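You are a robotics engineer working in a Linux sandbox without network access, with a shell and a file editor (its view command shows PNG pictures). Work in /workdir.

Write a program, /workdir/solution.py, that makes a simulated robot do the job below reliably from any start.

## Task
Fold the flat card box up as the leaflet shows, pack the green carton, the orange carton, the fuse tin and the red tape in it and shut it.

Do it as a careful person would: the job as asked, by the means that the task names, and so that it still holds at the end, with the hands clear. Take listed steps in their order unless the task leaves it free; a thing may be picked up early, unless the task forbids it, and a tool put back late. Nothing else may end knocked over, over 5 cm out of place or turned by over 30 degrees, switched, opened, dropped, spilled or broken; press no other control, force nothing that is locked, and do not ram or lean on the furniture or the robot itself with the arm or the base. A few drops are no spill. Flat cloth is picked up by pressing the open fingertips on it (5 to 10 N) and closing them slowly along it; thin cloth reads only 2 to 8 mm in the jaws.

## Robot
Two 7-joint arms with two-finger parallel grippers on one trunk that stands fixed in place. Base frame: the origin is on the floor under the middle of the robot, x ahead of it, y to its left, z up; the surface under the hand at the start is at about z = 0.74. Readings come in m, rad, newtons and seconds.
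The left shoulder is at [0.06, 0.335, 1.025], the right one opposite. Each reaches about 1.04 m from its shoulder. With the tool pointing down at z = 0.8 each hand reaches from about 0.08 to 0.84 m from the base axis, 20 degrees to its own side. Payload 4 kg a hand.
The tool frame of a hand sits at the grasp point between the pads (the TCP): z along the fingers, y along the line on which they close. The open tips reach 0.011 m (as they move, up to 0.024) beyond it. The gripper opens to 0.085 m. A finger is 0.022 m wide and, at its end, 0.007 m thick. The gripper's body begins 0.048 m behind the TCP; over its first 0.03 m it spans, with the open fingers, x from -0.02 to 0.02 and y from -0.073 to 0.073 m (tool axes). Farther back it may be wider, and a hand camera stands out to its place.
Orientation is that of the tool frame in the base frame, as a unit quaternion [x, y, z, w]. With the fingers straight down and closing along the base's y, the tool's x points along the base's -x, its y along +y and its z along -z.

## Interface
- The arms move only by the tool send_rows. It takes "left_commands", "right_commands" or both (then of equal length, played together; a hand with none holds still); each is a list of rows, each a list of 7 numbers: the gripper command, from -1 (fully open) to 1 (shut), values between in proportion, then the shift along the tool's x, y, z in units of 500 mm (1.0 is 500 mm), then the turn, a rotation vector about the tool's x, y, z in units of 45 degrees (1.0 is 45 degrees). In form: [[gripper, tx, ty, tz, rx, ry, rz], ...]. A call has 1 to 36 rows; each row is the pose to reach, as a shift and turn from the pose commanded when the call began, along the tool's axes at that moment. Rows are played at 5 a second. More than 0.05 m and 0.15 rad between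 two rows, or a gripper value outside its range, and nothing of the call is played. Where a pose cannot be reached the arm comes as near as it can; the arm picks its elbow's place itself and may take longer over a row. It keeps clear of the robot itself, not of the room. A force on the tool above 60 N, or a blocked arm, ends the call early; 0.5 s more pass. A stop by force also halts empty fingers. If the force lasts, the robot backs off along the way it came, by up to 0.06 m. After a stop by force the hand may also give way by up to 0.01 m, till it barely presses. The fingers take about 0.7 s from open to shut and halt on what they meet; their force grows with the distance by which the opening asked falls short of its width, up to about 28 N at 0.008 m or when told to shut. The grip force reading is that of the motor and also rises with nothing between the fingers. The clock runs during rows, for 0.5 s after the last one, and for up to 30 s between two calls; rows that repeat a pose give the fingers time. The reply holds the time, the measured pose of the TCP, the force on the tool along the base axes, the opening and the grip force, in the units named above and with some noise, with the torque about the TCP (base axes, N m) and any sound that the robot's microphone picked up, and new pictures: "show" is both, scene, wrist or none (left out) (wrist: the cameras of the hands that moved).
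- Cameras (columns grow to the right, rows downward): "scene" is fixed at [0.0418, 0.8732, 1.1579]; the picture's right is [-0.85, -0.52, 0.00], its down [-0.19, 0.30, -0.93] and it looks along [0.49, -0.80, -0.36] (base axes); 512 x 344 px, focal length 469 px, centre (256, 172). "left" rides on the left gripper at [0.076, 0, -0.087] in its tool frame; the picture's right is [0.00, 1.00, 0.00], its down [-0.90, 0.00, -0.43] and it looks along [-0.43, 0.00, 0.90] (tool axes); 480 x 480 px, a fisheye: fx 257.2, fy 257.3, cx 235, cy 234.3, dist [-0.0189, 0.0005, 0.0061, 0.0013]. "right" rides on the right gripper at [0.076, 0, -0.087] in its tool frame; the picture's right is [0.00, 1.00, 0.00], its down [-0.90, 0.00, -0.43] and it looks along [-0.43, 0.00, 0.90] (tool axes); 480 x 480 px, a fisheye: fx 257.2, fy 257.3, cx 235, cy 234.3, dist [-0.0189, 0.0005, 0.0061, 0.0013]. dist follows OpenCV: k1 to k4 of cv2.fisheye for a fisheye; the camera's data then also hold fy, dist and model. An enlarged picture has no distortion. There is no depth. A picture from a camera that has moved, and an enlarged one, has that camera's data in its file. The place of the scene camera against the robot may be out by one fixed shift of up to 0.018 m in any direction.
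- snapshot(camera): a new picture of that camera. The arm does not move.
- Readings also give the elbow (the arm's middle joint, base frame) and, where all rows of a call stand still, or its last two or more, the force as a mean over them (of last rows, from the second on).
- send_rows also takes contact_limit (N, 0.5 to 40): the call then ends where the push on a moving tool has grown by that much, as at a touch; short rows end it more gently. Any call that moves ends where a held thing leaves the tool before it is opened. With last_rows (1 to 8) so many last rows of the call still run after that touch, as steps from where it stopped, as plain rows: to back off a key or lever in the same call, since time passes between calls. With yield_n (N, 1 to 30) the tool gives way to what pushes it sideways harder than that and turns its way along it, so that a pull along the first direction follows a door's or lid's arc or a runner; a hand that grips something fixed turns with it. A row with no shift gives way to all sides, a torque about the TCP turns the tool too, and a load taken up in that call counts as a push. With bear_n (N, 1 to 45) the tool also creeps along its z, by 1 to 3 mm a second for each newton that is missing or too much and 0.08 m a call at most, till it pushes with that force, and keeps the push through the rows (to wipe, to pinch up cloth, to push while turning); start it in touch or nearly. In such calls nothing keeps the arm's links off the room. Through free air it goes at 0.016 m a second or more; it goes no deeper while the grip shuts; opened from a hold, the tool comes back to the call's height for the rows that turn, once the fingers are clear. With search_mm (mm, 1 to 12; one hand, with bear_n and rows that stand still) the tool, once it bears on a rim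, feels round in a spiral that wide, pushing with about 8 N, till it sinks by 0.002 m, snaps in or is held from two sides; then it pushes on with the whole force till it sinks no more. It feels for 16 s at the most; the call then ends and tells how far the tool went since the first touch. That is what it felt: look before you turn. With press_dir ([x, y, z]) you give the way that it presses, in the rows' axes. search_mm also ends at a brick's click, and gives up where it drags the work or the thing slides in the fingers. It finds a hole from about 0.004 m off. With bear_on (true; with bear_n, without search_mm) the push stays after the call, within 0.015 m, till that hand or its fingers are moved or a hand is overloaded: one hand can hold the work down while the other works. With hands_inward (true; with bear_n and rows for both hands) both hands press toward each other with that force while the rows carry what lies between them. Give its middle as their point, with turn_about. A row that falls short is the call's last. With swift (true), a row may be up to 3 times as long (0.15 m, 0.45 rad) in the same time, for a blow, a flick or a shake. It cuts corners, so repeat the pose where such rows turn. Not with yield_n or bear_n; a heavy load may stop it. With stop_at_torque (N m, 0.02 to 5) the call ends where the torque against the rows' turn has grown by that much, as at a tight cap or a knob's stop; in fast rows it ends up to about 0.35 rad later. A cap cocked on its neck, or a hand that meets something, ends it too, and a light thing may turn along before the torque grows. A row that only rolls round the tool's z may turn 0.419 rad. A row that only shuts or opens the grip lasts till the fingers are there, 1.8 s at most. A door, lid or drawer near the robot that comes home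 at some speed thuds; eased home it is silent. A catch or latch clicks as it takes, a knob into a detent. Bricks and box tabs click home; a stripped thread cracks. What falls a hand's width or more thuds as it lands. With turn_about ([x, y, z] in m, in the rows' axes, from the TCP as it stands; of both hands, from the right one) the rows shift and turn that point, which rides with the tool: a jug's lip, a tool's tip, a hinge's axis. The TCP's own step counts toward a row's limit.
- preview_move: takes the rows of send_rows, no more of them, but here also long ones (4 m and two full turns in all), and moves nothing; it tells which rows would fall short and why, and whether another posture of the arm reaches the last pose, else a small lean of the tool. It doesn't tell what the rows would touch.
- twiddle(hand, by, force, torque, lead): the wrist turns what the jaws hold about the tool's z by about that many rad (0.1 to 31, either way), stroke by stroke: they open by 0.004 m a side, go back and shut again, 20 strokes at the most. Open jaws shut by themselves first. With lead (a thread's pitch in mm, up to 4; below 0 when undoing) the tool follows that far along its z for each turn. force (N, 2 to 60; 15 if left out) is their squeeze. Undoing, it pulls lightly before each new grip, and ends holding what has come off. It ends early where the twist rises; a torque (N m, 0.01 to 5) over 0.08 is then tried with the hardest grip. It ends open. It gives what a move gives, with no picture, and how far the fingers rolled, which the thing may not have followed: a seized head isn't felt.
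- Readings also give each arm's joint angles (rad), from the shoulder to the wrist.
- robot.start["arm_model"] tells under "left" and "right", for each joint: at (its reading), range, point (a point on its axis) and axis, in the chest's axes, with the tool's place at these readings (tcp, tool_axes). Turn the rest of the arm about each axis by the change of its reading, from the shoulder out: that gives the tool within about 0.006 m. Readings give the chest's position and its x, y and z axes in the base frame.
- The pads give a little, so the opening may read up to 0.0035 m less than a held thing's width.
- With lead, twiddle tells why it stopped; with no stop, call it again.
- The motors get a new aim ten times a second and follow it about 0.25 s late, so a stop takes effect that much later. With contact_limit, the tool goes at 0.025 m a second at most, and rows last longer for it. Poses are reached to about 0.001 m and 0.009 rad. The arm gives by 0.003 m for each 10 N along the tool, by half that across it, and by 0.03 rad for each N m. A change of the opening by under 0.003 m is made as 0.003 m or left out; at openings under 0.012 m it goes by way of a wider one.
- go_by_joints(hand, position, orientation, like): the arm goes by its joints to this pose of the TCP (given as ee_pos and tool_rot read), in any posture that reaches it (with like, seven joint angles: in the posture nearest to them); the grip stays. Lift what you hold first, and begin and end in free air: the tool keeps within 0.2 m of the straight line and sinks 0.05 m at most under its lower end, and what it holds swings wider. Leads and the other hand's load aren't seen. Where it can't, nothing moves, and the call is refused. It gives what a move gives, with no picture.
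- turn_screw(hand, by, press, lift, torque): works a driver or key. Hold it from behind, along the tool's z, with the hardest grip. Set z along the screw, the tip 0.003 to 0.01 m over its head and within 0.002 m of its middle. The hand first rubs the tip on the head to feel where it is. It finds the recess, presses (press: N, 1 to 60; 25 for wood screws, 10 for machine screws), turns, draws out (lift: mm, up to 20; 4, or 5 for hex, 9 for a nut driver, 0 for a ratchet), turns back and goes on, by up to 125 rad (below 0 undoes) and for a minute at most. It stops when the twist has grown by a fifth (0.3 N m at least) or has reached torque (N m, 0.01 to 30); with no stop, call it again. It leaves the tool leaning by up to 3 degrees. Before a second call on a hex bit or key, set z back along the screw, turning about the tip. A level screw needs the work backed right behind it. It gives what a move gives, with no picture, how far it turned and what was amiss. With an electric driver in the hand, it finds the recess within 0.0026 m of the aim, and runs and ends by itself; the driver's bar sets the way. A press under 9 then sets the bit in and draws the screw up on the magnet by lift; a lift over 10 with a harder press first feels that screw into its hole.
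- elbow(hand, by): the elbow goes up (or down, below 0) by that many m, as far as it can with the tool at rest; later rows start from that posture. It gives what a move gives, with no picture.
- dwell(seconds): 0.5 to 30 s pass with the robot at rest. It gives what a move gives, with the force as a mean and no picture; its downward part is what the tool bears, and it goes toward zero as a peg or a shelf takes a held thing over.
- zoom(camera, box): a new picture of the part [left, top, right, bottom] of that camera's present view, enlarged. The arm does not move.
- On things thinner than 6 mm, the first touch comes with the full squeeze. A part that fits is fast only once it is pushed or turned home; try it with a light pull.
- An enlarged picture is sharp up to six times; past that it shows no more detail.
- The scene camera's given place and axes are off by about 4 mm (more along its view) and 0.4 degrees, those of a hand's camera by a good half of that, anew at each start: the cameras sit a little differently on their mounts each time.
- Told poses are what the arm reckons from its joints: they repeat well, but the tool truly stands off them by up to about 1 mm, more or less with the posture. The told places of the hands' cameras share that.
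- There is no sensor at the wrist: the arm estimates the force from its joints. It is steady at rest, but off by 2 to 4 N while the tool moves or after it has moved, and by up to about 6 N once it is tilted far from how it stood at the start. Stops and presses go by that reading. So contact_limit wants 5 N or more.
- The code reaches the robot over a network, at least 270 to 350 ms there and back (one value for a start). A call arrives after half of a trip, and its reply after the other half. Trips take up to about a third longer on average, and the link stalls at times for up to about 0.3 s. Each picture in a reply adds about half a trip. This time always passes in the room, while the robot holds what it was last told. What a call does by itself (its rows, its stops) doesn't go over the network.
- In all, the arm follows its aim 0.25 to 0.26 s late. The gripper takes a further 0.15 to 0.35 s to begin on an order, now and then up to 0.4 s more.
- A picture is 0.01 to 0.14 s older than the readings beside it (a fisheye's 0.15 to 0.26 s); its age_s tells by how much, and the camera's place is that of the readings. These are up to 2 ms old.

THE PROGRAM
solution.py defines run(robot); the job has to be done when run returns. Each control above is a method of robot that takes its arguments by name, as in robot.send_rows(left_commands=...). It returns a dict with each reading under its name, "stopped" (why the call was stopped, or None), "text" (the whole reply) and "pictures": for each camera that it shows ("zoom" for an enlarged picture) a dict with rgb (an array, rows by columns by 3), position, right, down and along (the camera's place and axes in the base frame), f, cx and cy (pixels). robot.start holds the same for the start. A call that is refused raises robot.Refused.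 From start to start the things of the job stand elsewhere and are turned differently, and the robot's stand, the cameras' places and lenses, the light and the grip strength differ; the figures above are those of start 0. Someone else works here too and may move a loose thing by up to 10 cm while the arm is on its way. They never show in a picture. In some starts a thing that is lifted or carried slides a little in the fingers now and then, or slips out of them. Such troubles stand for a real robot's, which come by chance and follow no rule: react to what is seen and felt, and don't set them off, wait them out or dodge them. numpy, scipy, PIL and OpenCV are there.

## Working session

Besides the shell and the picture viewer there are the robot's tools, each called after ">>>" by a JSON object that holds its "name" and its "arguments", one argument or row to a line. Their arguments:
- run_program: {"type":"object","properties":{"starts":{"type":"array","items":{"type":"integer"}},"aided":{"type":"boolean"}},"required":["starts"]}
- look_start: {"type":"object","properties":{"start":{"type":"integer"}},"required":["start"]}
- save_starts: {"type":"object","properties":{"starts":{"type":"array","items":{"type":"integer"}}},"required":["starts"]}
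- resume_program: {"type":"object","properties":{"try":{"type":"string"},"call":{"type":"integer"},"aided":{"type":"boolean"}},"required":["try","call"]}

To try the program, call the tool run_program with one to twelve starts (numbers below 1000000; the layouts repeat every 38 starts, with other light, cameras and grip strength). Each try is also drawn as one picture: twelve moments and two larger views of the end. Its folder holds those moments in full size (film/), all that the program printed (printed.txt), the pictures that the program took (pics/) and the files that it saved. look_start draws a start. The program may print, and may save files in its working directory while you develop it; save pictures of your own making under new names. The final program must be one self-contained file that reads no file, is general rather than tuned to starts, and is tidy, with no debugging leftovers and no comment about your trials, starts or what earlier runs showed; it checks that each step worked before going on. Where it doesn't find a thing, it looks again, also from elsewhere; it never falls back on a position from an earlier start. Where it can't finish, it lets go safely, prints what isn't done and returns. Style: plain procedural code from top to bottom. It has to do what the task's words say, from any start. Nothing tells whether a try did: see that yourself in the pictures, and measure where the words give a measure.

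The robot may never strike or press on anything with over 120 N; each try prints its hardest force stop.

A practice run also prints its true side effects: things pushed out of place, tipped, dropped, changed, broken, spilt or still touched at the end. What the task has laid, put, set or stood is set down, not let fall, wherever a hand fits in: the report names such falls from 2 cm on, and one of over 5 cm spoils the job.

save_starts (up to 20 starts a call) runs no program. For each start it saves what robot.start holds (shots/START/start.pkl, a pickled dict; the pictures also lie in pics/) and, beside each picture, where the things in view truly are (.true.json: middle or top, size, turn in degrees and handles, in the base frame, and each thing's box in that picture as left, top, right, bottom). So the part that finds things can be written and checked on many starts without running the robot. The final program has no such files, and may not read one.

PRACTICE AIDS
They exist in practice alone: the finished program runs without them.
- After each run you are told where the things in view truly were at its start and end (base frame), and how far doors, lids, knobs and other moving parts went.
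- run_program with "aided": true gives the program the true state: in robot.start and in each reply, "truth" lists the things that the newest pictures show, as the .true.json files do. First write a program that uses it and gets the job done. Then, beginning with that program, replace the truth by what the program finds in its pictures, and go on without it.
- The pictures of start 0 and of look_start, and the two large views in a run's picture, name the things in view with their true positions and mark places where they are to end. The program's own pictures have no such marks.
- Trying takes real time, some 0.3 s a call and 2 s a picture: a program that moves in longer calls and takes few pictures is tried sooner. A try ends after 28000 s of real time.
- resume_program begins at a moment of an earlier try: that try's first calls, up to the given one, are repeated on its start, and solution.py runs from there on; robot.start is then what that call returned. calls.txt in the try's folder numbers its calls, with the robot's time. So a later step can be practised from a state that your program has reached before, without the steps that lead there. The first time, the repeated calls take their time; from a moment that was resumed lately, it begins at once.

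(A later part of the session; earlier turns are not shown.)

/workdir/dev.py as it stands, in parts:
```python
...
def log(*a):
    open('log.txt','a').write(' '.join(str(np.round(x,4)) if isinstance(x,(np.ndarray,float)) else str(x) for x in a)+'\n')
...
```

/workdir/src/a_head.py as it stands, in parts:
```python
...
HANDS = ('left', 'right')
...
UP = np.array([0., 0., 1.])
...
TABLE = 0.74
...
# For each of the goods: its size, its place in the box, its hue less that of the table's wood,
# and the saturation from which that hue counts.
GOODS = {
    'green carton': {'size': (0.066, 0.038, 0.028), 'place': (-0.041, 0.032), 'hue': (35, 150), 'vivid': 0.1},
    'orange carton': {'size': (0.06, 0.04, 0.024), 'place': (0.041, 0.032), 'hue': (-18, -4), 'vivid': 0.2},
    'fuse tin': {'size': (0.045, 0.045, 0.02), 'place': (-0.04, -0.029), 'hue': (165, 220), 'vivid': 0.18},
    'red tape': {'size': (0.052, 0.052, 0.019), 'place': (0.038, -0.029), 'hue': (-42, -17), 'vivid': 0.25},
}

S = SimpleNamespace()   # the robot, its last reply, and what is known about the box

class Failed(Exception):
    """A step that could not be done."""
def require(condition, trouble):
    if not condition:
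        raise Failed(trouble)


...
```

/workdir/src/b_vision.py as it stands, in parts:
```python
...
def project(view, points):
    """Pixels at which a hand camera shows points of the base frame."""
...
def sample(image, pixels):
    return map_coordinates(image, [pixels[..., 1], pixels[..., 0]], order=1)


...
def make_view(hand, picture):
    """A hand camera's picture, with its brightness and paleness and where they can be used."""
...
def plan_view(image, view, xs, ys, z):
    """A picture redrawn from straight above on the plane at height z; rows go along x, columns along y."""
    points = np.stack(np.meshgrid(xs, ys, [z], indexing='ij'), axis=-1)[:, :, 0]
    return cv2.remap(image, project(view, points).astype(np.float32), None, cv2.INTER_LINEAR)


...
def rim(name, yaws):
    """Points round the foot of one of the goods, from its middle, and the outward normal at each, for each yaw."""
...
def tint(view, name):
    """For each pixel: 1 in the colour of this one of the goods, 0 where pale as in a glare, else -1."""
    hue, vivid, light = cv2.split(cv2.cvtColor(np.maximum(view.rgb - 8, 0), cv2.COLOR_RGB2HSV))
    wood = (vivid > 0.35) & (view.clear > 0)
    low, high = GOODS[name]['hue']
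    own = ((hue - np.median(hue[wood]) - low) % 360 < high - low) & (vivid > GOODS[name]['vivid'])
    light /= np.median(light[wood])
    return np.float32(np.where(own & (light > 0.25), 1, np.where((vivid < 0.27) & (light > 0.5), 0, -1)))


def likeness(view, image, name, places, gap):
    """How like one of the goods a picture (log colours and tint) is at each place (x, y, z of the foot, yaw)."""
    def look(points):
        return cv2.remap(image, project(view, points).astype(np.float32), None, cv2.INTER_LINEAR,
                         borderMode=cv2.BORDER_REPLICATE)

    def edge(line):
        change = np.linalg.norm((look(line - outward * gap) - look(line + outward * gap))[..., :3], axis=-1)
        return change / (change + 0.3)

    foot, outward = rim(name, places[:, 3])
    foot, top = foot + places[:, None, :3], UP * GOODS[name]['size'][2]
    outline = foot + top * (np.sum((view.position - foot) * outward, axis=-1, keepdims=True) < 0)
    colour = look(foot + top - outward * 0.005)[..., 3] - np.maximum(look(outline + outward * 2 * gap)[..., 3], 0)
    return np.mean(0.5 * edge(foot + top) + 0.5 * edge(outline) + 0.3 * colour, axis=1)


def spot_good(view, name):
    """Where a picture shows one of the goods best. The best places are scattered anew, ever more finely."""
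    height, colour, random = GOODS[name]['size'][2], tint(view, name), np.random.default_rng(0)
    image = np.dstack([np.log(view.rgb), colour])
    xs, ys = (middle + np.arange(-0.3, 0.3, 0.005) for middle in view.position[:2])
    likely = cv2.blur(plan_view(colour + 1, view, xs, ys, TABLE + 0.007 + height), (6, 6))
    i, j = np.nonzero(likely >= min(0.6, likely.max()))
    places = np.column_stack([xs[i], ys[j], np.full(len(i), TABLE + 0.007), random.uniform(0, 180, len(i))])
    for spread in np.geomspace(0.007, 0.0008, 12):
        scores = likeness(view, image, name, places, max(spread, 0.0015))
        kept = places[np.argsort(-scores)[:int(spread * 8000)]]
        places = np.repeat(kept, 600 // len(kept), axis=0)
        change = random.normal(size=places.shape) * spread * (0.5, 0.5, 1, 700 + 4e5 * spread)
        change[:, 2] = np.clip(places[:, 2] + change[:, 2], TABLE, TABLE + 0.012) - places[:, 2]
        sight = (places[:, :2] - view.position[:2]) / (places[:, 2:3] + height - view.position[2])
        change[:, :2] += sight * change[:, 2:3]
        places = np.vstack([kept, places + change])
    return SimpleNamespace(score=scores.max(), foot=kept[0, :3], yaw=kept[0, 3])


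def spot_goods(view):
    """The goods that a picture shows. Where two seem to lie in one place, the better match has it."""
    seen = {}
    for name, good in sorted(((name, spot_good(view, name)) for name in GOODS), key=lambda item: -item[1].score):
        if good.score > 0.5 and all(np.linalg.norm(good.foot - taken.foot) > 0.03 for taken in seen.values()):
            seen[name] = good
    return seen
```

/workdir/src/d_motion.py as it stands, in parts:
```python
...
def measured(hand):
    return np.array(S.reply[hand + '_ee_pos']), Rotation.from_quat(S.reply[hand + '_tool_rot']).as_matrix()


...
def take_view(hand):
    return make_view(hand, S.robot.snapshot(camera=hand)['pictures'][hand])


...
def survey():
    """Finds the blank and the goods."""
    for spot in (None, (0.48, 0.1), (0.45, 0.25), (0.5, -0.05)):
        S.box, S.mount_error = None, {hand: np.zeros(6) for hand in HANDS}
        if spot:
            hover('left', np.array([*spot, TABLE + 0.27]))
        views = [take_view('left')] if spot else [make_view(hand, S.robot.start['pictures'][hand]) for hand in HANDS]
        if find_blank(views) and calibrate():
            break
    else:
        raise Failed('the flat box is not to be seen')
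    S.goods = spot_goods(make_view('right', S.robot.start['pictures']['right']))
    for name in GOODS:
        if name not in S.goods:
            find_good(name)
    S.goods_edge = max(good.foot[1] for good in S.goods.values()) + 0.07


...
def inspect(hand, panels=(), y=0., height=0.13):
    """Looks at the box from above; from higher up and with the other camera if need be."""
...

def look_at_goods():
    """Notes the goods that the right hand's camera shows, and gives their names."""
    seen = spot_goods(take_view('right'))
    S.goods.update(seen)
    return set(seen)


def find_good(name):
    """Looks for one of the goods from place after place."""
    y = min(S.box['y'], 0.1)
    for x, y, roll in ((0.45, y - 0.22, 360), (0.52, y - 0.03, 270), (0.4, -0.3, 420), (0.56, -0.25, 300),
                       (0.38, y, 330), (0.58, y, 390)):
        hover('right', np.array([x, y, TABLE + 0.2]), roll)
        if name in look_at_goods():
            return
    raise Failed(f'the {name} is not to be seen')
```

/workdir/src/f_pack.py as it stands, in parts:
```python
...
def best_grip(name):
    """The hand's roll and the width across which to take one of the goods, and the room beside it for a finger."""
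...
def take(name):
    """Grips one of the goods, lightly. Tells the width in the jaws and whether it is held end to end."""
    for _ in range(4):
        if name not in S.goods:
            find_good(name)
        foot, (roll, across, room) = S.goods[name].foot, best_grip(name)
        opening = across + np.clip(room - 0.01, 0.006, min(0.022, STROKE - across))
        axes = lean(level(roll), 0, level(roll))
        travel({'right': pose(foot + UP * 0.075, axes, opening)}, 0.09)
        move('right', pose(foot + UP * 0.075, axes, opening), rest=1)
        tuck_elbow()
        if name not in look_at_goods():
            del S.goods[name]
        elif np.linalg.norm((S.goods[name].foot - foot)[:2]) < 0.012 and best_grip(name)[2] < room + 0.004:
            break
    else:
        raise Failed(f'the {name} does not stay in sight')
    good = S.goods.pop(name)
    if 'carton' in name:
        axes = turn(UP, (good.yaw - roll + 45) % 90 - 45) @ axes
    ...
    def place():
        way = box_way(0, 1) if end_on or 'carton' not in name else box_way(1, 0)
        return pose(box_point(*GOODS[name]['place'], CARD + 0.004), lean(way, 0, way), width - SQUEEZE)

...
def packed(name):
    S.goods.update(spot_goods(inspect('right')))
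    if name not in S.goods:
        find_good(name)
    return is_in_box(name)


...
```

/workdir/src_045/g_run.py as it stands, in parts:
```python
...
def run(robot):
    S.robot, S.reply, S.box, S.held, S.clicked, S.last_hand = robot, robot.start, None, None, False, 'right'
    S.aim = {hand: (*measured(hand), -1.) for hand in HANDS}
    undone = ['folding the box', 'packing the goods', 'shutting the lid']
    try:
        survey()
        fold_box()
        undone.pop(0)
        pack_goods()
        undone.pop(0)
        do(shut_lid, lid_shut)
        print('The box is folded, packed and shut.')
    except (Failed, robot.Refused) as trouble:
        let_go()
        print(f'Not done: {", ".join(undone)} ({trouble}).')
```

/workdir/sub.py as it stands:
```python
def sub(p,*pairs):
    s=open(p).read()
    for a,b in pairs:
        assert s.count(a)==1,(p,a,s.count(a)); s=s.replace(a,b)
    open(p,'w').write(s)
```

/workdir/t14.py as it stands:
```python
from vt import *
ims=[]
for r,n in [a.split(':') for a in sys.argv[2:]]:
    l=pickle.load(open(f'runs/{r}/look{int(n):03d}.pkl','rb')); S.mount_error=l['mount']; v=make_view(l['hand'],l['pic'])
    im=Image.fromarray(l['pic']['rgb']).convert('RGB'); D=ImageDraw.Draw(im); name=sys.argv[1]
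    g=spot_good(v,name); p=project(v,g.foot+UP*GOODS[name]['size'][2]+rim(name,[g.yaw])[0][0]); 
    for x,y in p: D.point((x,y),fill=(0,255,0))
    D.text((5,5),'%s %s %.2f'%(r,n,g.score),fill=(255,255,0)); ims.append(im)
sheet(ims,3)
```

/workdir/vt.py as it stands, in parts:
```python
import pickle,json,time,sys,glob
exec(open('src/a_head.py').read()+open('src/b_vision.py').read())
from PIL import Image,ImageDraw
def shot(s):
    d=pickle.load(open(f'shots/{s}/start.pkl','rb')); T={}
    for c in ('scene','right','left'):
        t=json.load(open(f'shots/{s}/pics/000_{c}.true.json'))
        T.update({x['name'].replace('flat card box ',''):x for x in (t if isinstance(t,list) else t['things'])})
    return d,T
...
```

View /workdir/m.png

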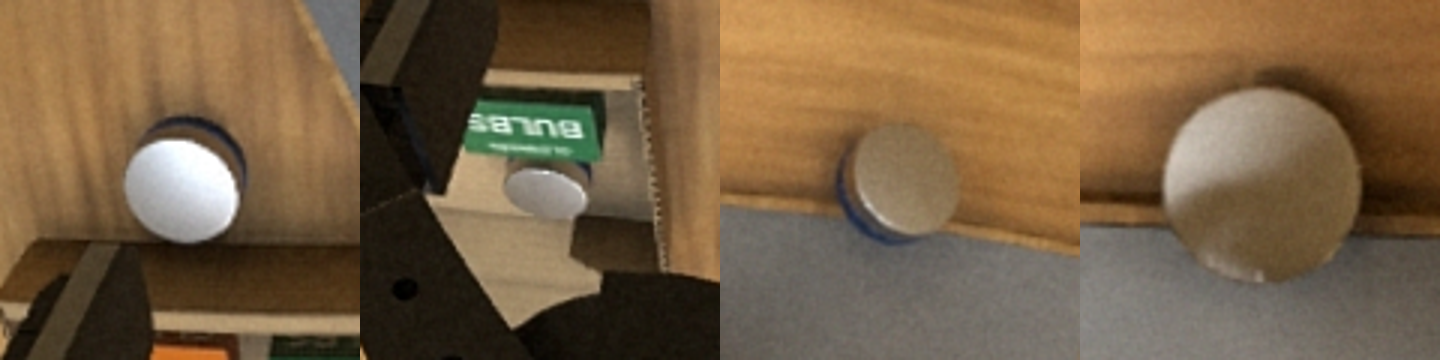

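```bash
cd /workdir && cat > t20.py <<'E'
# goods regression: python3 t20.py variant.py [names]
from vt import *
import os,multiprocessing as mp
cv2.setNumThreads(1)
def items():
    if os.path.exists('goods_set.pkl'): return pickle.load(open('goods_set.pkl','rb'))
    L=[]; Z={h:np.zeros(6) for h in HANDS}
    for s in range(38):
        d,T=shot(s); L.append((f's{s}','right',d['pictures']['right'],Z,T))
    for r in sorted(glob.glob('runs/04[05]_start*'))+['runs/038_start33']:
        for f in sorted(glob.glob(r+'/look*.pkl')):
            n=int(f[-7:-4]); l=pickle.load(open(f,'rb'))
            if l['hand']!='right' or (r.endswith('045_start17') and n>53): continue
            if r.endswith('038_start33') and n<33: continue
            if not(l['tag'] in('pack','good') or n%4==0 or (l['tag']=='' and n>8)) or l['tag']=='shut_lid' or n>62: continue
            L.append((f'{r[5:]}:{n}',l['hand'],l['pic'],l.get('mount',Z),l['T']))
    pickle.dump(L,open('goods_set.pkl','wb')); return L
L=items(); names=[k for k in GOODS if len(sys.argv)<3 or k[0] in sys.argv[2]]
if sys.argv[1]!='-': exec(open(sys.argv[1]).read())
def one(i):
    tag,hand,pic,S.mount_error,T=L[i]; v=make_view(hand,pic); o=[]
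    for k in names:
        g=spot_good(v,k); t=T.get(k)
        if t is None: continue
        c=np.array(t['centre']); e=(g.foot-(*c[:2],c[2]-GOODS[k]['size'][2]/2))*1e3
        ring=project(v,c+UP*GOODS[k]['size'][2]/2+rim(k,[t['yaw']])[0][0]*1.05); vis=(sample(v.clear,ring)>.5).mean()
        o.append((tag,k,g.score,e,t['tilt'],vis,np.linalg.norm((c-v.position)[:2]),g.foot,(g.yaw-t['yaw']+90)%180-90 if 'carton' in k else 0,c))
    return o
if __name__=='__main__':
    t0=time.time()
    with mp.Pool(2) as p: R=sum(p.map(one,range(len(L))),[])
    pickle.dump(R,open('goods_res.pkl','wb')); print(len(L),'views %.0f s'%(time.time()-t0))
    for k in names:
        A=[r for r in R if r[1]==k]; ok=lambda r:np.hypot(*r[3][:2])<8
        tr=[r for r in A if ok(r) and r[4]<90]; E=np.array([[*r[3],r[8]] for r in tr])
        print(k,'true',len(tr),'pct',np.percentile([r[2] for r in tr],[0,2,10,50,100]).round(2),'err',E.mean(0).round(1),E.std(0).round(1))
        print('  off',[(r[0],round(r[2],2),int(np.hypot(*r[3][:2]))) for r in sorted((r for r in A if not ok(r) and np.hypot(*r[3][:2])<35),key=lambda r:-r[2])[:4]])
        print('  false',[(r[0],round(r[2],2),r[7][:2].round(2).tolist()) for r in sorted((r for r in A if np.hypot(*r[3][:2])>=35),key=lambda r:-r[2])[:5]])
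        m=[r for r in A if r[5]>.95 and r[6]<.17 and r[4]<90 and r[9][1]<-.08]; print('  clear',len(m),'worst',[(r[0],round(r[2],2),int(np.hypot(*r[3][:2]))) for r in sorted(m,key=lambda r:r[2]*ok(r))[:4]])
        if k=='fuse tin': print('  flipped',[(r[0][-5:],round(r[2],2),int(np.hypot(*r[3][:2]))) for r in A if r[4]>90])
E
python3 t20.py - 2>&1 | sed 's/np.float..//g;s/_start/s/g'
```

```text
274 views 95 s
green carton true 161 pct [0.56 0.59 0.78 0.94 1.07] err [-0.3  0.  -2.2 -0.1] [1.8 1.5 4.9 9.9]
  off [('038s33:37', (0.78), 9), ('045s35:36', (0.76), 10), ('040s6:8', (0.6), 16), ('045s11:43', (0.58), 8)]
  false [('045s33:36', (0.95), [0.39, 0.07]), ('045s29:40', (0.95), [0.39, 0.06]), ('040s6:38', (0.95), [0.39, 0.12]), ('040s1:38', (0.94), [0.38, 0.06]), ('045s51:36', (0.93), [0.39, 0.11])]
  clear 32 worst [('s28', (0.69), 3), ('s0', (0.72), 3), ('s18', (0.78), 2), ('s31', (0.79), 3)]
orange carton true 147 pct [0.68 0.75 0.85 0.93 1.09] err [ 0.1 -0.1 -1.9  0. ] [1.5 1.4 1.7 2. ]
  off [('045s33:39', (0.94), 10), ('040s10:43', (0.94), 9), ('040s5:41', (0.92), 9), ('040s6:41', (0.92), 10)]
  false [('045s11:12', (0.61), [0.15, 0.33]), ('040s2:12', (0.61), [0.25, 0.29]), ('045s35:45', (0.59), [0.56, 0.02]), ('045s11:8', (0.56), [0.16, 0.32]), ('040s5:38', (0.54), [0.48, -0.11])]
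  clear 56 worst [('s19', (0.75), 1), ('s7', (0.8), 6), ('s3', (0.82), 1), ('s10', (0.86), 2)]
fuse tin true 122 pct [0.51 0.67 0.75 0.88 1.  ] err [-0.5  0.3 -3.5  0. ] [2.  1.8 3.  0. ]
  off [('040s5:44', (0.71), 29), ('045s11:46', (0.71), 23), ('045s35:43', (0.7), 24), ('040s6:44', (0.7), 24)]
  false [('045s33:42', (0.66), [0.49, -0.02]), ('040s10:46', (0.65), [0.49, -0.04]), ('045s13:37', (0.52), [0.77, 0.3]), ('045s51:43', (0.52), [0.77, 0.3]), ('045s13:42', (0.51), [0.77, 0.3])]
  clear 51 worst [('s7', (0.73), 4), ('s28', (0.74), 3), ('s3', (0.76), 5), ('s21', (0.76), 1)]
  flipped [('17:44', (0.43), 629), ('17:45', (0.39), 366), ('17:46', (0.36), 373), ('17:47', (0.3), 177), ('17:48', (0.67), 0), ('17:49', (0.43), 87), ('17:50', (0.38), 375), ('17:51', (0.36), 184), ('17:52', (0.31), 177), ('17:53', (0.67), 1), ('33:36', (0.8), 2), ('33:37', (0.36), 547)]
red tape true 110 pct [0.61 0.71 0.84 0.95 1.06] err [-0.5 -0.4 -1.2  0. ] [1.7 1.6 2.2 0. ]
  off [('045s17:49', (0.97), 10), ('045s13:36', (0.73), 14), ('045s17:46', (0.7), 9), ('045s51:36', (0.68), 27)]
  false [('045s13:35', (0.49), [0.44, -0.13]), ('045s51:20', (0.48), [0.77, 0.32]), ('045s13:20', (0.48), [0.77, 0.31]), ('045s51:35', (0.47), [0.43, -0.13]), ('040s22:35', (0.47), [0.45, -0.11])]
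  clear 62 worst [('s9', (0.83), 3), ('s21', (0.83), 2), ('s7', (0.83), 6), ('s3', (0.85), 2)]
```

```bash
cd /workdir && python3 - <<'E'
import pickle
L=pickle.load(open('goods_set.pkl','rb'))
G=['green carton','orange carton','fuse tin','red tape']
L2=[l for l in L if all(l[4][k]['centre'][2]<0.79 for k in G if k in l[4])]
print(len(L),len(L2)); pickle.dump(L2,open('goods_set.pkl','wb'))
E
cat > v1.py <<'E'
import os
KA=float(os.environ.get('KA',0.6)); KS=float(os.environ.get('KS',0.0)); PALE=float(os.environ.get('PALE',0.8)); KC=float(os.environ.get('KC',0.3)); P=float(os.environ.get('P',1))
def tint(view, name):
    hue, vivid, light = cv2.split(cv2.cvtColor(np.maximum(view.rgb - 8, 0), cv2.COLOR_RGB2HSV))
    wood = (vivid > 0.35) & (view.clear > 0)
    low, high = GOODS[name]['hue']
    own = ((hue - np.median(hue[wood]) - low) % 360 < high - low) & (vivid > GOODS[name]['vivid'])
    light /= np.median(light[wood])
    pale = vivid < (PALE * np.median(vivid[wood]) if name == 'fuse tin' else 0.27)
    return np.float32(np.where(own & (light > 0.25), 1, np.where(pale & (light > 0.45), 0, -1)))

def likeness(view, image, name, places, gap):
    def look(points):
        return cv2.remap(image, project(view, points).astype(np.float32), None, cv2.INTER_LINEAR,
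                         borderMode=cv2.BORDER_REPLICATE)

    def change(line, way):
        return np.linalg.norm((look(line - way * gap) - look(line + way * gap))[..., :3], axis=-1)

    def edge(line):
        c = np.maximum(change(line, outward) - KA * change(line, np.cross(outward, UP)), 0)
        return c / (c + 0.3)

    foot, outward = rim(name, places[:, 3])
    foot, top = foot + places[:, None, :3], UP * GOODS[name]['size'][2]
    outline = foot + top * (np.sum((view.position - foot) * outward, axis=-1, keepdims=True) < 0)
    colour = look(foot + top - outward * 0.005)[..., 3] - np.maximum(look(outline + outward * 2 * gap)[..., 3], 0)
    e = 0.5 * edge(foot + top) + 0.5 * edge(outline)
    return np.mean(e + KC * colour, axis=1) - KS * e.std(axis=1)

def spot_good(view, name):
    height, colour, random = GOODS[name]['size'][2], tint(view, name), np.random.default_rng(0)
    image = np.dstack([np.log(view.rgb), colour])
    xs, ys = (np.arange(max(middle - 0.3, low), min(middle + 0.3, high), 0.005) for middle, low, high in zip(view.position, (0.24, -0.5), (0.72, 0.32)))
    likely = cv2.blur(plan_view(colour + 1, view, xs, ys, TABLE + 0.007 + height), (6, 6))
    i, j = np.nonzero(likely >= min(0.6, likely.max()))
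    places = np.column_stack([xs[i], ys[j], np.full(len(i), TABLE + 0.007), random.uniform(0, 180, len(i))])
    for spread in np.geomspace(0.007, 0.0008, 12):
        scores = likeness(view, image, name, places, max(spread, 0.0015))
        kept = places[np.argsort(-scores)[:int(spread * 8000)]]
        places = np.repeat(kept, 600 // len(kept), axis=0)
        change = random.normal(size=places.shape) * spread * (0.5, 0.5, 1, 700 + 4e5 * spread)
        change[:, 2] = np.clip(places[:, 2] + change[:, 2], TABLE, TABLE + 0.012) - places[:, 2]
        sight = (places[:, :2] - view.position[:2]) / (places[:, 2:3] + height - view.position[2])
        change[:, :2] += sight * change[:, 2:3]
        places = np.vstack([kept, places + change])
    return SimpleNamespace(score=scores.max(), foot=kept[0, :3], yaw=kept[0, 3])
E
for o in "KA=0 KS=0" "KA=0.8 KS=0" "KA=0.8 KS=0.7"; do echo "== $o"; env $o python3 t20.py v1.py f 2>&1 | sed 's/np.float..//g;s/_start/s/g;s/[()'"'"']//g'; done
```

```text
274 224
== KA=0 KS=0
224 views 40 s
fuse tin true 103 pct [0.57 0.68 0.77 0.87 1.  ] err [-0.6  0.3 -3.8  0. ] [2.1 1.7 3.1 0. ]
  off [045s13:8, 0.59, 9, 040s5:46, 0.59, 26, 045s51:8, 0.56, 10, 040s2:42, 0.47, 34]
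  false [045s29:48, 0.57, [0.46, 0.07], 045s17:45, 0.55, [0.46, 0.07], 045s17:50, 0.54, [0.45, 0.08], 045s17:42, 0.53, [0.45, 0.07], 045s17:44, 0.53, [0.45, 0.07]]
  clear 51 worst [s7, 0.73, 4, s28, 0.74, 3, s3, 0.76, 5, s21, 0.76, 1]
  flipped [17:44, 0.53, 375, 17:45, 0.55, 378, 17:46, 0.52, 382, 17:47, 0.48, 3, 17:48, 0.68, 1, 17:49, 0.55, 1, 17:50, 0.54, 381, 17:51, 0.52, 372, 17:52, 0.47, 3, 17:53, 0.68, 0, 33:36, 0.8, 2, 33:37, 0.48, 39]
== KA=0.8 KS=0
224 views 41 s
fuse tin true 102 pct [0.45 0.63 0.75 0.85 0.99] err [-0.8  0.5 -4.5  0. ] [2.2 1.6 2.8 0. ]
  off [045s33:44, 0.51, 8, 045s13:8, 0.5, 9, 040s5:46, 0.47, 28, 045s51:8, 0.45, 10]
  false [040s10:42, 0.44, [0.31, -0.28], 045s29:48, 0.44, [0.45, 0.08], 045s17:45, 0.43, [0.46, 0.07], 045s17:50, 0.42, [0.45, 0.08], 045s30:39, 0.42, [0.46, 0.07]]
  clear 51 worst [s28, 0.71, 3, s7, 0.71, 4, s3, 0.73, 5, s21, 0.74, 1]
  flipped [17:44, 0.39, 374, 17:45, 0.43, 371, 17:46, 0.39, 383, 17:47, 0.42, 4, 17:48, 0.65, 0, 17:49, 0.32, 86, 17:50, 0.42, 381, 17:51, 0.39, 371, 17:52, 0.42, 3, 17:53, 0.65, 1, 33:36, 0.79, 2, 33:37, 0.34, 42]
== KA=0.8 KS=0.7
224 views 38 s
fuse tin true 101 pct [0.28 0.45 0.68 0.8  0.96] err [-0.9  0.3 -4.1  0. ] [2.  1.6 2.7 0. ]
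  off [s35, 0.72, 9, 045s13:8, 0.37, 9, 045s33:44, 0.37, 8, 040s5:46, 0.34, 28]
  false [045s29:48, 0.29, [0.45, 0.08], 045s30:39, 0.27, [0.46, 0.07], 040s10:42, 0.27, [0.31, -0.28], 045s13:42, 0.26, [0.46, 0.12], 040s5:39, 0.25, [0.45, 0.07]]
  clear 51 worst [s28, 0.66, 3, s10, 0.67, 2, s3, 0.68, 5, s7, 0.69, 5]
  flipped [17:44, 0.22, 376, 17:45, 0.3, 3, 17:46, 0.22, 376, 17:47, 0.31, 3, 17:48, 0.55, 0, 17:49, 0.35, 1, 17:50, 0.31, 1, 17:51, 0.23, 376, 17:52, 0.32, 3, 17:53, 0.55, 1, 33:36, 0.74, 2, 33:37, 0.17, 43]
```

```bash
cd /workdir && cat v1.py > v2.py && cat >> v2.py <<'E'
C0=float(os.environ.get('C0',0.12)); WT=float(os.environ.get('WT',0.5)); 
def likeness(view, image, name, places, gap):
    def look(points):
        return cv2.remap(image, project(view, points).astype(np.float32), None, cv2.INTER_LINEAR,
                         borderMode=cv2.BORDER_REPLICATE)

    def change(line, way):
        return np.linalg.norm((look(line - way * gap) - look(line + way * gap))[..., :3], axis=-1)

    def edge(line):
        a, b = change(line, outward), change(line, np.cross(outward, UP))
        return (a - b) / (a + b + C0)

    foot, outward = rim(name, places[:, 3])
    foot, top = foot + places[:, None, :3], UP * GOODS[name]['size'][2]
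    outline = foot + top * (np.sum((view.position - foot) * outward, axis=-1, keepdims=True) < 0)
    colour = look(foot + top - outward * 0.005)[..., 3] - np.maximum(look(outline + outward * 2 * gap)[..., 3], 0)
    e = WT * edge(foot + top) + (1-WT) * edge(outline)
    return np.mean(e + KC * colour, axis=1) - KS * e.std(axis=1)
E
for o in "C0=0.12 KS=0 KC=0.2" "C0=0.06 KS=0.5 KC=0.2" "C0=0.06 KS=0.5 KC=0.2 WT=0.75"  "C0=0.06 KS=0.5 KC=0.2 WT=0.75 PALE=0.9"; do echo "== $o"; env $o python3 t20.py v2.py f 2>&1 | sed 's/np.float..//g;s/_start/s/g;s/[()'"'"']//g'; done
```

```text
== C0=0.12 KS=0 KC=0.2
224 views 41 s
fuse tin true 100 pct [0.34 0.51 0.75 0.83 0.94] err [-0.9  1.  -5.7  0. ] [2.5 2.  3.4 0. ]
  off [s15, 0.83, 8, s35, 0.81, 10, 045s13:8, 0.43, 9, 045s51:8, 0.37, 10]
  false [045s51:39, 0.35, [0.45, 0.11], 045s13:37, 0.34, [0.45, 0.1], 045s29:48, 0.32, [0.45, 0.08], 045s33:24, 0.32, [0.28, 0.06], 045s51:47, 0.32, [0.45, 0.11]]
  clear 51 worst [s15, 0.83, 8, s28, 0.73, 2, s7, 0.74, 5, s19, 0.75, 0]
  flipped [17:44, 0.26, 371, 17:45, 0.4, 3, 17:46, 0.27, 375, 17:47, 0.48, 3, 17:48, 0.69, 1, 17:49, 0.25, 97, 17:50, 0.42, 1, 17:51, 0.3, 385, 17:52, 0.49, 3, 17:53, 0.68, 1, 33:36, 0.79, 2, 33:37, 0.25, 284]
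== C0=0.06 KS=0.5 KC=0.2
224 views 42 s
fuse tin true 94 pct [0.37 0.66 0.8  0.86 0.98] err [-0.8  1.1 -6.3  0. ] [2.5 1.9 3.3 0. ]
  off [040s6:37, 0.97, 9, 045s51:41, 0.94, 8, 040s2:39, 0.91, 8, 045s11:39, 0.9, 8]
  false [040s6:36, 0.38, [0.36, 0.21], 040s5:36, 0.35, [0.37, 0.16], 045s29:8, 0.29, [0.39, 0.17], 045s29:28, 0.28, [0.4, 0.1], 040s6:8, 0.26, [0.4, 0.17]]
  clear 51 worst [s15, 0.87, 9, s19, 0.77, 1, s28, 0.78, 3, s33, 0.8, 2]
  flipped [17:44, 0.13, 305, 17:45, 0.39, 1, 17:46, 0.15, 376, 17:47, 0.46, 3, 17:48, 0.68, 1, 17:49, 0.18, 100, 17:50, 0.43, 1, 17:51, 0.2, 378, 17:52, 0.48, 3, 17:53, 0.65, 1, 33:36, 0.78, 2, 33:37, 0.21, 25]
== C0=0.06 KS=0.5 KC=0.2 WT=0.75
224 views 43 s
fuse tin true 92 pct [0.27 0.67 0.81 0.89 0.99] err [-0.7  1.4 -6.9  0. ] [2.6 2.2 3.5 0. ]
  off [040s6:37, 0.96, 9, 045s51:41, 0.94, 10, 045s51:35, 0.94, 9, 040s2:39, 0.92, 10]
  false [040s6:36, 0.39, [0.36, 0.21], 040s5:36, 0.36, [0.37, 0.16], 045s29:8, 0.31, [0.4, 0.16], 045s29:28, 0.3, [0.4, 0.1], 040s6:8, 0.3, [0.39, 0.16]]
  clear 51 worst [s0, 0.87, 8, s15, 0.91, 9, s19, 0.79, 0, s7, 0.81, 5]
  flipped [17:44, 0.13, 305, 17:45, 0.43, 1, 17:46, 0.16, 376, 17:47, 0.46, 5, 17:48, 0.72, 0, 17:49, 0.19, 99, 17:50, 0.45, 0, 17:51, 0.17, 376, 17:52, 0.48, 4, 17:53, 0.71, 0, 33:36, 0.79, 3, 33:37, 0.15, 210]
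== C0=0.06 KS=0.5 KC=0.2 WT=0.75 PALE=0.9
224 views 44 s
fuse tin true 92 pct [0.27 0.75 0.81 0.89 0.99] err [-0.6  1.4 -6.8  0. ] [2.7 2.2 3.6 0. ]
  off [040s6:37, 0.96, 10, 045s51:41, 0.94, 10, 045s51:35, 0.94, 8, 040s2:39, 0.92, 10]
  false [040s10:42, 0.45, [0.31, -0.29], 040s6:36, 0.39, [0.36, 0.21], 040s5:36, 0.36, [0.37, 0.16], 045s29:8, 0.31, [0.4, 0.16], 040s6:8, 0.3, [0.39, 0.16]]
  clear 51 worst [s15, 0.91, 9, s19, 0.79, 0, s7, 0.81, 5, s8, 0.82, 3]
  flipped [17:44, 0.19, 298, 17:45, 0.43, 1, 17:46, 0.14, 306, 17:47, 0.46, 5, 17:48, 0.72, 0, 17:49, 0.51, 0, 17:50, 0.45, 0, 17:51, 0.15, 300, 17:52, 0.48, 4, 17:53, 0.71, 0, 33:36, 0.79, 2, 33:37, 0.18, 428]
```

```bash
cd /workdir && cat v1.py > v3.py && cat >> v3.py <<'E'
C0=float(os.environ.get('C0',0.06)); M=float(os.environ.get('M',0.5)); WT=float(os.environ.get('WT',0.5)); 
def likeness(view, image, name, places, gap):
    def look(points):
        return cv2.remap(image, project(view, points).astype(np.float32), None, cv2.INTER_LINEAR,
                         borderMode=cv2.BORDER_REPLICATE)

    def change(line, way):
        return np.linalg.norm((look(line - way * gap) - look(line + way * gap))[..., :3], axis=-1)

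    def edge(line):
        a, b = change(line, outward), change(line, np.cross(outward, UP))
        return M * (a - b) / (a + b + C0) + (1 - M) * a / (a + 0.3)

    foot, outward = rim(name, places[:, 3])
    foot, top = foot + places[:, None, :3], UP * GOODS[name]['size'][2]
    outline = foot + top * (np.sum((view.position - foot) * outward, axis=-1, keepdims=True) < 0)
    colour = look(foot + top - outward * 0.005)[..., 3] - np.maximum(look(outline + outward * 2 * gap)[..., 3], 0)
    e = WT * edge(foot + top) + (1-WT) * edge(outline)
    return np.mean(e + KC * colour, axis=1) - KS * e.std(axis=1)
E
python3 - <<'E'
from sub import sub
sub('t20.py',("        print('  off'","        C=np.array([r[3] for r in tr if r[6]<.09 and r[9][1]<-.08]); print('  close',len(C),C.mean(0).round(1),abs(C).max(0).round(1))\n        print('  off'"))
E
for o in "M=0.5 KS=0.5 KC=0.2 PALE=0.9" "M=0.5 KS=0.5 KC=0.25 PALE=0.9 C0=0.03" ; do echo "== $o"; env $o python3 t20.py v3.py f 2>&1 | sed 's/np.float..//g;s/_start/s/g;s/[()'"'"']//g'; done;  python3 t20.py - 2>&1 | sed 's/np.float..//g;s/_start/s/g;s/[()'"'"']//g'; python3 t14.py "fuse tin" 040_start6:36 040_start10:42 045_start29:8
```

```text
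== M=0.5 KS=0.5 KC=0.2 PALE=0.9
224 views 43 s
fuse tin true 102 pct [0.29 0.4  0.71 0.8  0.93] err [-0.9  0.7 -5.2  0. ] [2.4 1.7 3.1 0. ]
  close 25 [-1.2  0.8 -6.5] [ 4.2  5.2 11. ]
  off [s35, 0.77, 9, 045s13:8, 0.38, 9, 045s51:8, 0.33, 10, 040s5:46, 0.3, 28]
  false [040s10:42, 0.44, [0.31, -0.28], 045s13:37, 0.35, [0.45, 0.1], 045s29:48, 0.35, [0.45, 0.08], 045s17:42, 0.33, [0.44, 0.07], 040s5:40, 0.33, [0.6, -0.31]]
  clear 51 worst [s28, 0.7, 3, s7, 0.71, 4, s19, 0.72, 1, s10, 0.72, 2]
  flipped [17:44, 0.3, 376, 17:45, 0.39, 2, 17:46, 0.29, 376, 17:47, 0.44, 3, 17:48, 0.64, 1, 17:49, 0.52, 1, 17:50, 0.41, 1, 17:51, 0.3, 376, 17:52, 0.45, 3, 17:53, 0.63, 1, 33:36, 0.78, 2, 33:37, 0.33, 296]
== M=0.5 KS=0.5 KC=0.25 PALE=0.9 C0=0.03
224 views 42 s
fuse tin true 100 pct [0.32 0.43 0.79 0.88 0.99] err [-0.8  0.8 -5.3  0. ] [2.3 1.7 3.3 0. ]
  close 25 [-1.3  0.8 -6.7] [ 4.3  5.1 11. ]
  off [045s51:41, 0.93, 8, s15, 0.87, 8, s35, 0.85, 10, 045s13:8, 0.42, 9]
  false [040s10:42, 0.44, [0.31, -0.29], 045s13:37, 0.37, [0.45, 0.1], 045s13:42, 0.36, [0.45, 0.1], 045s29:48, 0.35, [0.45, 0.08], 040s1:39, 0.34, [0.45, 0.06]]
  clear 51 worst [s15, 0.87, 8, s28, 0.78, 3, s19, 0.79, 1, s7, 0.8, 4]
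  flipped [17:44, 0.31, 376, 17:45, 0.42, 3, 17:46, 0.3, 376, 17:47, 0.46, 3, 17:48, 0.66, 1, 17:49, 0.54, 1, 17:50, 0.44, 1, 17:51, 0.3, 376, 17:52, 0.48, 3, 17:53, 0.65, 1, 33:36, 0.79, 2, 33:37, 0.31, 50]
224 views 82 s
green carton true 130 pct [0.67 0.72 0.8  0.94 1.03] err [-0.3  0.  -1.9 -0.9] [1.6 1.6 2.2 7.9]
  close 26 [-0.4 -0.3 -2.9] [5.1 3.3 9. ]
  off [038s33:37, 0.78, 9, 040s6:8, 0.6, 16, 040s6:20, 0.39, 22, 040s6:24, 0.35, 32]
  false [045s33:38, 0.44, [0.42, -0.25], 040s2:28, 0.44, [0.73, -0.08], 045s13:20, 0.44, [0.77, 0.3], 045s51:20, 0.43, [0.77, 0.31], 045s17:43, 0.43, [0.36, -0.21]]
  clear 32 worst [s28, 0.69, 3, s0, 0.72, 3, s18, 0.78, 2, s31, 0.79, 3]
orange carton true 124 pct [0.68 0.74 0.84 0.92 1.09] err [-0.  -0.1 -1.8  0. ] [1.6 1.4 1.8 2.2]
  close 30 [-0.3 -0.2 -1.5] [3.3 2.7 5. ]
  off [045s17:45, 0.74, 11, 045s30:46, 0.7, 19, 045s17:50, 0.69, 10, 045s33:41, 0.67, 19]
  false [045s11:12, 0.61, [0.15, 0.33], 040s2:12, 0.61, [0.25, 0.29], 045s35:45, 0.59, [0.56, 0.02], 045s11:8, 0.56, [0.16, 0.32], 040s10:45, 0.53, [0.32, -0.3]]
  clear 56 worst [s19, 0.75, 1, s7, 0.8, 6, s3, 0.82, 1, s10, 0.86, 2]
fuse tin true 103 pct [0.51 0.68 0.77 0.87 1.  ] err [-0.6  0.4 -3.8  0. ] [2.1 1.6 3.1 0. ]
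  close 25 [-0.8  0.6 -5.1] [ 4.6  5.2 11. ]
  off [045s13:8, 0.59, 9, 040s5:46, 0.59, 27, 045s51:8, 0.56, 9, 045s13:43, 0.49, 28]
  false [045s13:37, 0.52, [0.77, 0.3], 045s51:43, 0.52, [0.77, 0.3], 045s13:42, 0.51, [0.77, 0.3], 045s13:44, 0.5, [0.77, 0.3], 045s13:45, 0.5, [0.77, 0.3]]
  clear 51 worst [s7, 0.73, 4, s28, 0.74, 3, s3, 0.76, 5, s21, 0.76, 1]
  flipped [17:44, 0.43, 629, 17:45, 0.39, 366, 17:46, 0.36, 373, 17:47, 0.3, 177, 17:48, 0.67, 0, 17:49, 0.43, 87, 17:50, 0.38, 375, 17:51, 0.36, 184, 17:52, 0.31, 177, 17:53, 0.67, 1, 33:36, 0.8, 2, 33:37, 0.36, 547]
red tape true 105 pct [0.61 0.72 0.85 0.96 1.06] err [-0.5 -0.3 -1.2  0. ] [1.7 1.6 2.2 0. ]
  close 30 [-0.3 -0.2 -0.4] [5.9 2.2 2.6]
  off [045s17:49, 0.97, 10, 045s17:46, 0.7, 9]
  false [045s13:35, 0.49, [0.44, -0.13], 045s51:20, 0.48, [0.77, 0.32], 045s13:20, 0.48, [0.77, 0.31], 045s51:35, 0.47, [0.43, -0.13], 040s22:35, 0.47, [0.45, -0.11]]
  clear 62 worst [s9, 0.83, 3, s21, 0.83, 2, s7, 0.83, 6, s3, 0.85, 2]
```

View /workdir/m.png

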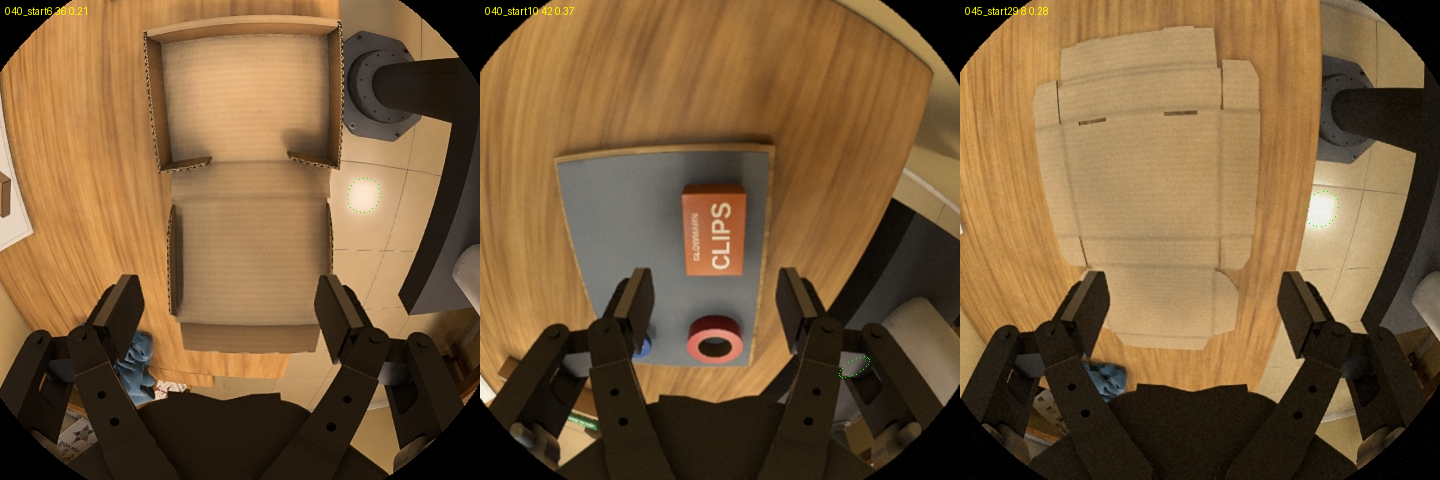

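```bash
cd /workdir && python3 - <<'E'
from sub import sub
sub('src/a_head.py',
("""# and the saturation from which that hue counts.
""","""# the saturation from which that hue counts, and how pale it may be against the wood (the tin's base is bare metal).
"""),
("""GOODS = {
    'green carton': {'size': (0.066, 0.038, 0.028), 'place': (-0.041, 0.032), 'hue': (35, 150), 'vivid': 0.1},
    'orange carton': {'size': (0.06, 0.04, 0.024), 'place': (0.041, 0.032), 'hue': (-18, -4), 'vivid': 0.2},
    'fuse tin': {'size': (0.045, 0.045, 0.02), 'place': (-0.04, -0.029), 'hue': (165, 220), 'vivid': 0.18},
    'red tape': {'size': (0.052, 0.052, 0.019), 'place': (0.038, -0.029), 'hue': (-42, -17), 'vivid': 0.25},
}
""","""GOODS = {
    'green carton': dict(size=(0.066, 0.038, 0.028), place=(-0.041, 0.032), hue=(35, 150), vivid=0.1, pale=0.47),
    'orange carton': dict(size=(0.06, 0.04, 0.024), place=(0.041, 0.032), hue=(-18, -4), vivid=0.2, pale=0.47),
    'fuse tin': dict(size=(0.045, 0.045, 0.02), place=(-0.04, -0.029), hue=(165, 220), vivid=0.18, pale=0.9),
    'red tape': dict(size=(0.052, 0.052, 0.019), place=(0.038, -0.029), hue=(-42, -17), vivid=0.25, pale=0.47),
}
FAINT, CLEAR = 0.37, 0.6    # scores of a match that needs a second look and of one that does not
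"""))
sub('src/b_vision.py',
("""1 in the colour of this one of the goods, 0 where pale as in a glare, else -1.""","""1 in the colour of this one of the goods, 0 where pale as in a glare or on metal, else -1."""),
("""    return np.float32(np.where(own & (light > 0.25), 1, np.where((vivid < 0.27) & (light > 0.5), 0, -1)))
""","""    pale = (vivid < GOODS[name]['pale'] * np.median(vivid[wood])) & (light > 0.45) & (view.clear > 0)
    return np.float32(np.where(own & (light > 0.25), 1, np.where(pale, 0, -1)))
"""),
("""        change = np.linalg.norm((look(line - outward * gap) - look(line + outward * gap))[..., :3], axis=-1)
        return change / (change + 0.3)
""","""        across, along = (np.linalg.norm((look(line - way * gap) - look(line + way * gap))[..., :3], axis=-1)
                         for way in (outward, np.cross(outward, UP)))
        return (across / (across + 0.3) + (across - along) / (across + along + 0.03)) / 2
"""),
("""    return np.mean(0.5 * edge(foot + top) + 0.5 * edge(outline) + 0.3 * colour, axis=1)
""","""    edges = (edge(foot + top) + edge(outline)) / 2
    return edges.mean(axis=1) - 0.5 * edges.std(axis=1) + 0.25 * colour.mean(axis=1)
"""),
("""    xs, ys = (middle + np.arange(-0.3, 0.3, 0.005) for middle in view.position[:2])
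""","""    xs, ys = np.arange(0.24, 0.72, 0.005), np.arange(-0.3, 0.3, 0.005) + min(view.position[1], 0.02)
"""),
("good.score > 0.5 and","good.score > FAINT and"))
sub('src/d_motion.py',
("""    S.goods = spot_goods(make_view('right', S.robot.start['pictures']['right']))
""","""    note_goods(make_view('right', S.robot.start['pictures']['right']))
"""),
('''def look_at_goods():
    """Notes the goods that the right hand's camera shows, and gives their names."""
    seen = spot_goods(take_view('right'))
    S.goods.update(seen)
''','''def note_goods(view):
    """Notes the goods that a picture shows and gives their names. Faint ones count only where last seen."""
    seen = {name: good for name, good in spot_goods(view).items() if good.score > CLEAR
            or name in S.goods and np.linalg.norm((good.foot - S.goods[name].foot)[:2]) < 0.015}
    S.goods.update(seen)
'''),
('''    """Looks for one of the goods from place after place."""
    y = min(S.box['y'], 0.1)
''','''    """Looks for one of the goods from place after place until it shows clearly, and notes the best match."""
    y, matches = min(S.box['y'], 0.1), []
'''),
("""        if name in look_at_goods():
            return
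    raise Failed(f'the {name} is not to be seen')
""","""        matches += [good for key, good in spot_goods(take_view('right')).items() if key == name]
        if matches and matches[-1].score > CLEAR:
            break
    require(matches, f'the {name} is not to be seen')
    S.goods[name] = max(matches, key=lambda good: good.score)
"""))
sub('src/f_pack.py',
("if name not in look_at_goods():","if name not in note_goods(take_view('right')):"),
("""        foot, (roll, across, room) = S.goods[name].foot, best_grip(name)
""","""        (roll, across, room), foot = best_grip(name), S.goods.pop(name).foot
""") if False else ("    S.goods.update(spot_goods(inspect('right')))\n","    note_goods(inspect('right'))\n"))
sub('src/g_run.py',("    S.aim = {hand: (*measured(hand), -1.) for hand in HANDS}\n","    S.aim, S.goods = {hand: (*measured(hand), -1.) for hand in HANDS}, {}\n"))
E
python3 t20.py - 2>&1 | sed 's/np.float..//g;s/_start/s/g;s/[()'"'"']//g'; grep -h "tilt" runs/045_start{17,51}/log.txt | grep -o "[GO]-tilt[0-9]*" | sort | uniq -c; grep -n -A12 "slipped" runs/045_start51/log.txt | head -30;  grep -n -A8 "slipped" runs/045_start17/log.txt | head -10
```

```text
224 views 134 s
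green carton true 130 pct [0.43 0.48 0.75 0.89 1.  ] err [-0.5  0.3 -2.8 -0.6] [1.7 1.5 2.2 7.8]
  close 26 [-0.6 -0.1 -3.3] [5.3 3.3 8.4]
  off [038s33:37, 0.6, 8, 040s6:8, 0.3, 19]
  false [045s30:43, 0.32, [0.5, -0.18], 045s11:48, 0.29, [0.3, -0.26], 040s1:40, 0.29, [0.45, -0.34], 045s13:38, 0.28, [0.47, -0.17], 045s29:45, 0.28, [0.65, -0.29]]
  clear 32 worst [s28, 0.68, 3, s18, 0.74, 2, s14, 0.74, 1, s0, 0.74, 3]
orange carton true 123 pct [0.41 0.54 0.81 0.9  1.06] err [-0.1  0.  -2.4 -0.1] [1.8 1.5 2.2 0.6]
  close 30 [-0.6  0.  -2.6] [3.2 2.8 7.5]
  off [045s17:45, 0.69, 12, 040s5:43, 0.45, 27, 038s33:36, 0.44, 20, 038s33:35, 0.43, 22]
  false [045s33:41, 0.42, [0.55, 0.04], 045s30:43, 0.37, [0.5, -0.25], 045s29:45, 0.35, [0.65, -0.29], 040s2:12, 0.35, [0.25, 0.29], 040s6:8, 0.34, [0.38, 0.08]]
  clear 56 worst [s19, 0.74, 1, s3, 0.8, 2, s7, 0.81, 5, s10, 0.85, 2]
fuse tin true 100 pct [0.36 0.46 0.8  0.88 0.99] err [-0.8  0.9 -5.3  0. ] [2.3 1.8 3.3 0. ]
  close 25 [-1.3  0.8 -6.8] [ 4.3  5.3 11. ]
  off [s15, 0.87, 8, s35, 0.85, 10, 045s13:8, 0.42, 9, 045s51:8, 0.37, 10]
  false [040s10:42, 0.43, [0.31, -0.29], 045s13:37, 0.36, [0.45, 0.1], 045s13:42, 0.35, [0.45, 0.1], 040s1:39, 0.35, [0.45, 0.06], 045s17:42, 0.34, [0.44, 0.07]]
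  clear 51 worst [s15, 0.87, 8, s28, 0.78, 3, s19, 0.79, 1, s7, 0.8, 4]
  flipped [17:44, 0.31, 376, 17:45, 0.42, 3, 17:46, 0.3, 376, 17:47, 0.46, 3, 17:48, 0.66, 1, 17:49, 0.54, 0, 17:50, 0.44, 1, 17:51, 0.31, 379, 17:52, 0.48, 3, 17:53, 0.65, 1, 33:36, 0.79, 2, 33:37, 0.32, 296]
red tape true 104 pct [0.42 0.57 0.88 0.95 1.04] err [-0.5 -0.1 -1.6  0. ] [1.7 1.6 2.5 0. ]
  close 30 [-0.5 -0.2 -0.8] [6.  2.4 2.8]
  off [045s17:49, 0.82, 10, 045s17:46, 0.39, 9, 045s17:51, 0.28, 8]
  false [045s13:35, 0.39, [0.44, -0.13], 045s51:35, 0.34, [0.43, -0.13], 040s22:35, 0.32, [0.45, -0.11], 040s5:37, 0.31, [0.65, -0.24], 040s5:36, 0.3, [0.36, 0.16]]
  clear 62 worst [s9, 0.85, 2, s21, 0.85, 2, s7, 0.85, 5, s32, 0.87, 2]
55:  FAILED the thing slipped out of the fingers call 290
56-  look39 r 0.93 e(-0.8,-2.5,0.0) (0.515,0.082,2) 
57-  goods39 G0.96(-1,-1,-1;-0)
58-  goods40 O1.00(-1,-0,-2;-0) R1.00(-1,1,-2) G0.97(-0,0,-1;-1) F0.85(-4,0,-7)
59-  NOT DONE call 297
60-  goods41 O1.04(-2,-0,-2;-0) F0.89(-4,1,-4) G0.67(-3,5,-1;-17)
61-   touch 3.1 F 2.5 w61.9 f3
62-   took  w39.5 f7 roll 349
63-  look42 r 0.63/0.35 e(-7.2,-2.5,0.1) (0.515,0.082,2) 
64-   touch 2.5 F 0.9 w39.5 f8
65-  look43 r 0.94 e(-1.0,-2.7,0.1) (0.515,0.082,1) 
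66-  goods43 G0.97(-1,-0,-1;-0) O0.93(-0,0,-3;-1) F0.52(454,421,-11)
67-pack fuse tin call 313
52:  FAILED the thing slipped out of the fingers call 298
53-  look39 r 0.90 e(-0.3,-1.4,-0.0) (0.514,0.035,1) 
54-  goods39 G0.95(-0,1,-3;-1)
55-pack orange carton call 303
56-  goods40 O1.04(-0,-1,-3;1) R1.00(0,0,-2) F0.93(-1,-1,0)
57-   touch 4.9 F 7.9 w52.4 f1
58-   took  w39.6 f9 roll 88
59-  look41 r 0.79 e(-0.4,-2.3,0.1) (0.514,0.035,1) 
60-   touch 0.0 F 2.3 w39.6 f9
--
```

```bash
cd /workdir; cat x1.py; grep "^cal" runs/045_start17/log.txt runs/045_start13/log.txt; sed -n 322,333p runs/045_start17/calls.txt | cut -c1-200; grep -n "pack\|good" runs/038_start33/log.txt | head -20; tail -5 runs/038_start33/calls.txt | cut -c1-200
```

```text
def place_box(): pass
def box_stayed(hand): return True
def inspect(hand,*a):
    hover('right',box_point(0,0,.15)); return take_view('right')
def fold_box():
    S.box.update(yaw=0,x=np.clip(S.box['x'],.42,.55))
def shut_lid(effort): pass
def lid_shut(): return True
runs/045_start17/log.txt:cal True e(-0.3,-0.3,-0.2) [2.1, -2.6, 3.0, -0.0, -0.1, -0.0] [0.1, -1.6, 1.7, 0.1, 0.2, 0.1]
runs/045_start13/log.txt:cal True e(1.2,0.2,-0.2) [4.3, -1.0, 7.4, -0.0, -0.1, -0.0] [-0.8, -2.3, 0.8, -0.3, 0.1, -0.0]
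322 762.3 s snapshot
323 764.7 s send_rows
324 768.0 s send_rows
325 771.2 s send_rows
326 772.6 s send_rows
327 774.4 s send_rows
328 776.6 s send_rows
329 778.4 s send_rows
330 780.2 s send_rows
331 784.4 s send_rows
332 784.7 s snapshot
333 790.3 s send_rows
52:pack green carton  call 282
55:pack orange carton  call 296
58:pack fuse tin  call 311
61:pack fuse tin 1 call 322
64:pack red tape  call 336
377 796.0 s send_rows
378 797.5 s send_rows
379 799.0 s send_rows
380 803.4 s send_rows
381 803.8 s snapshot
```

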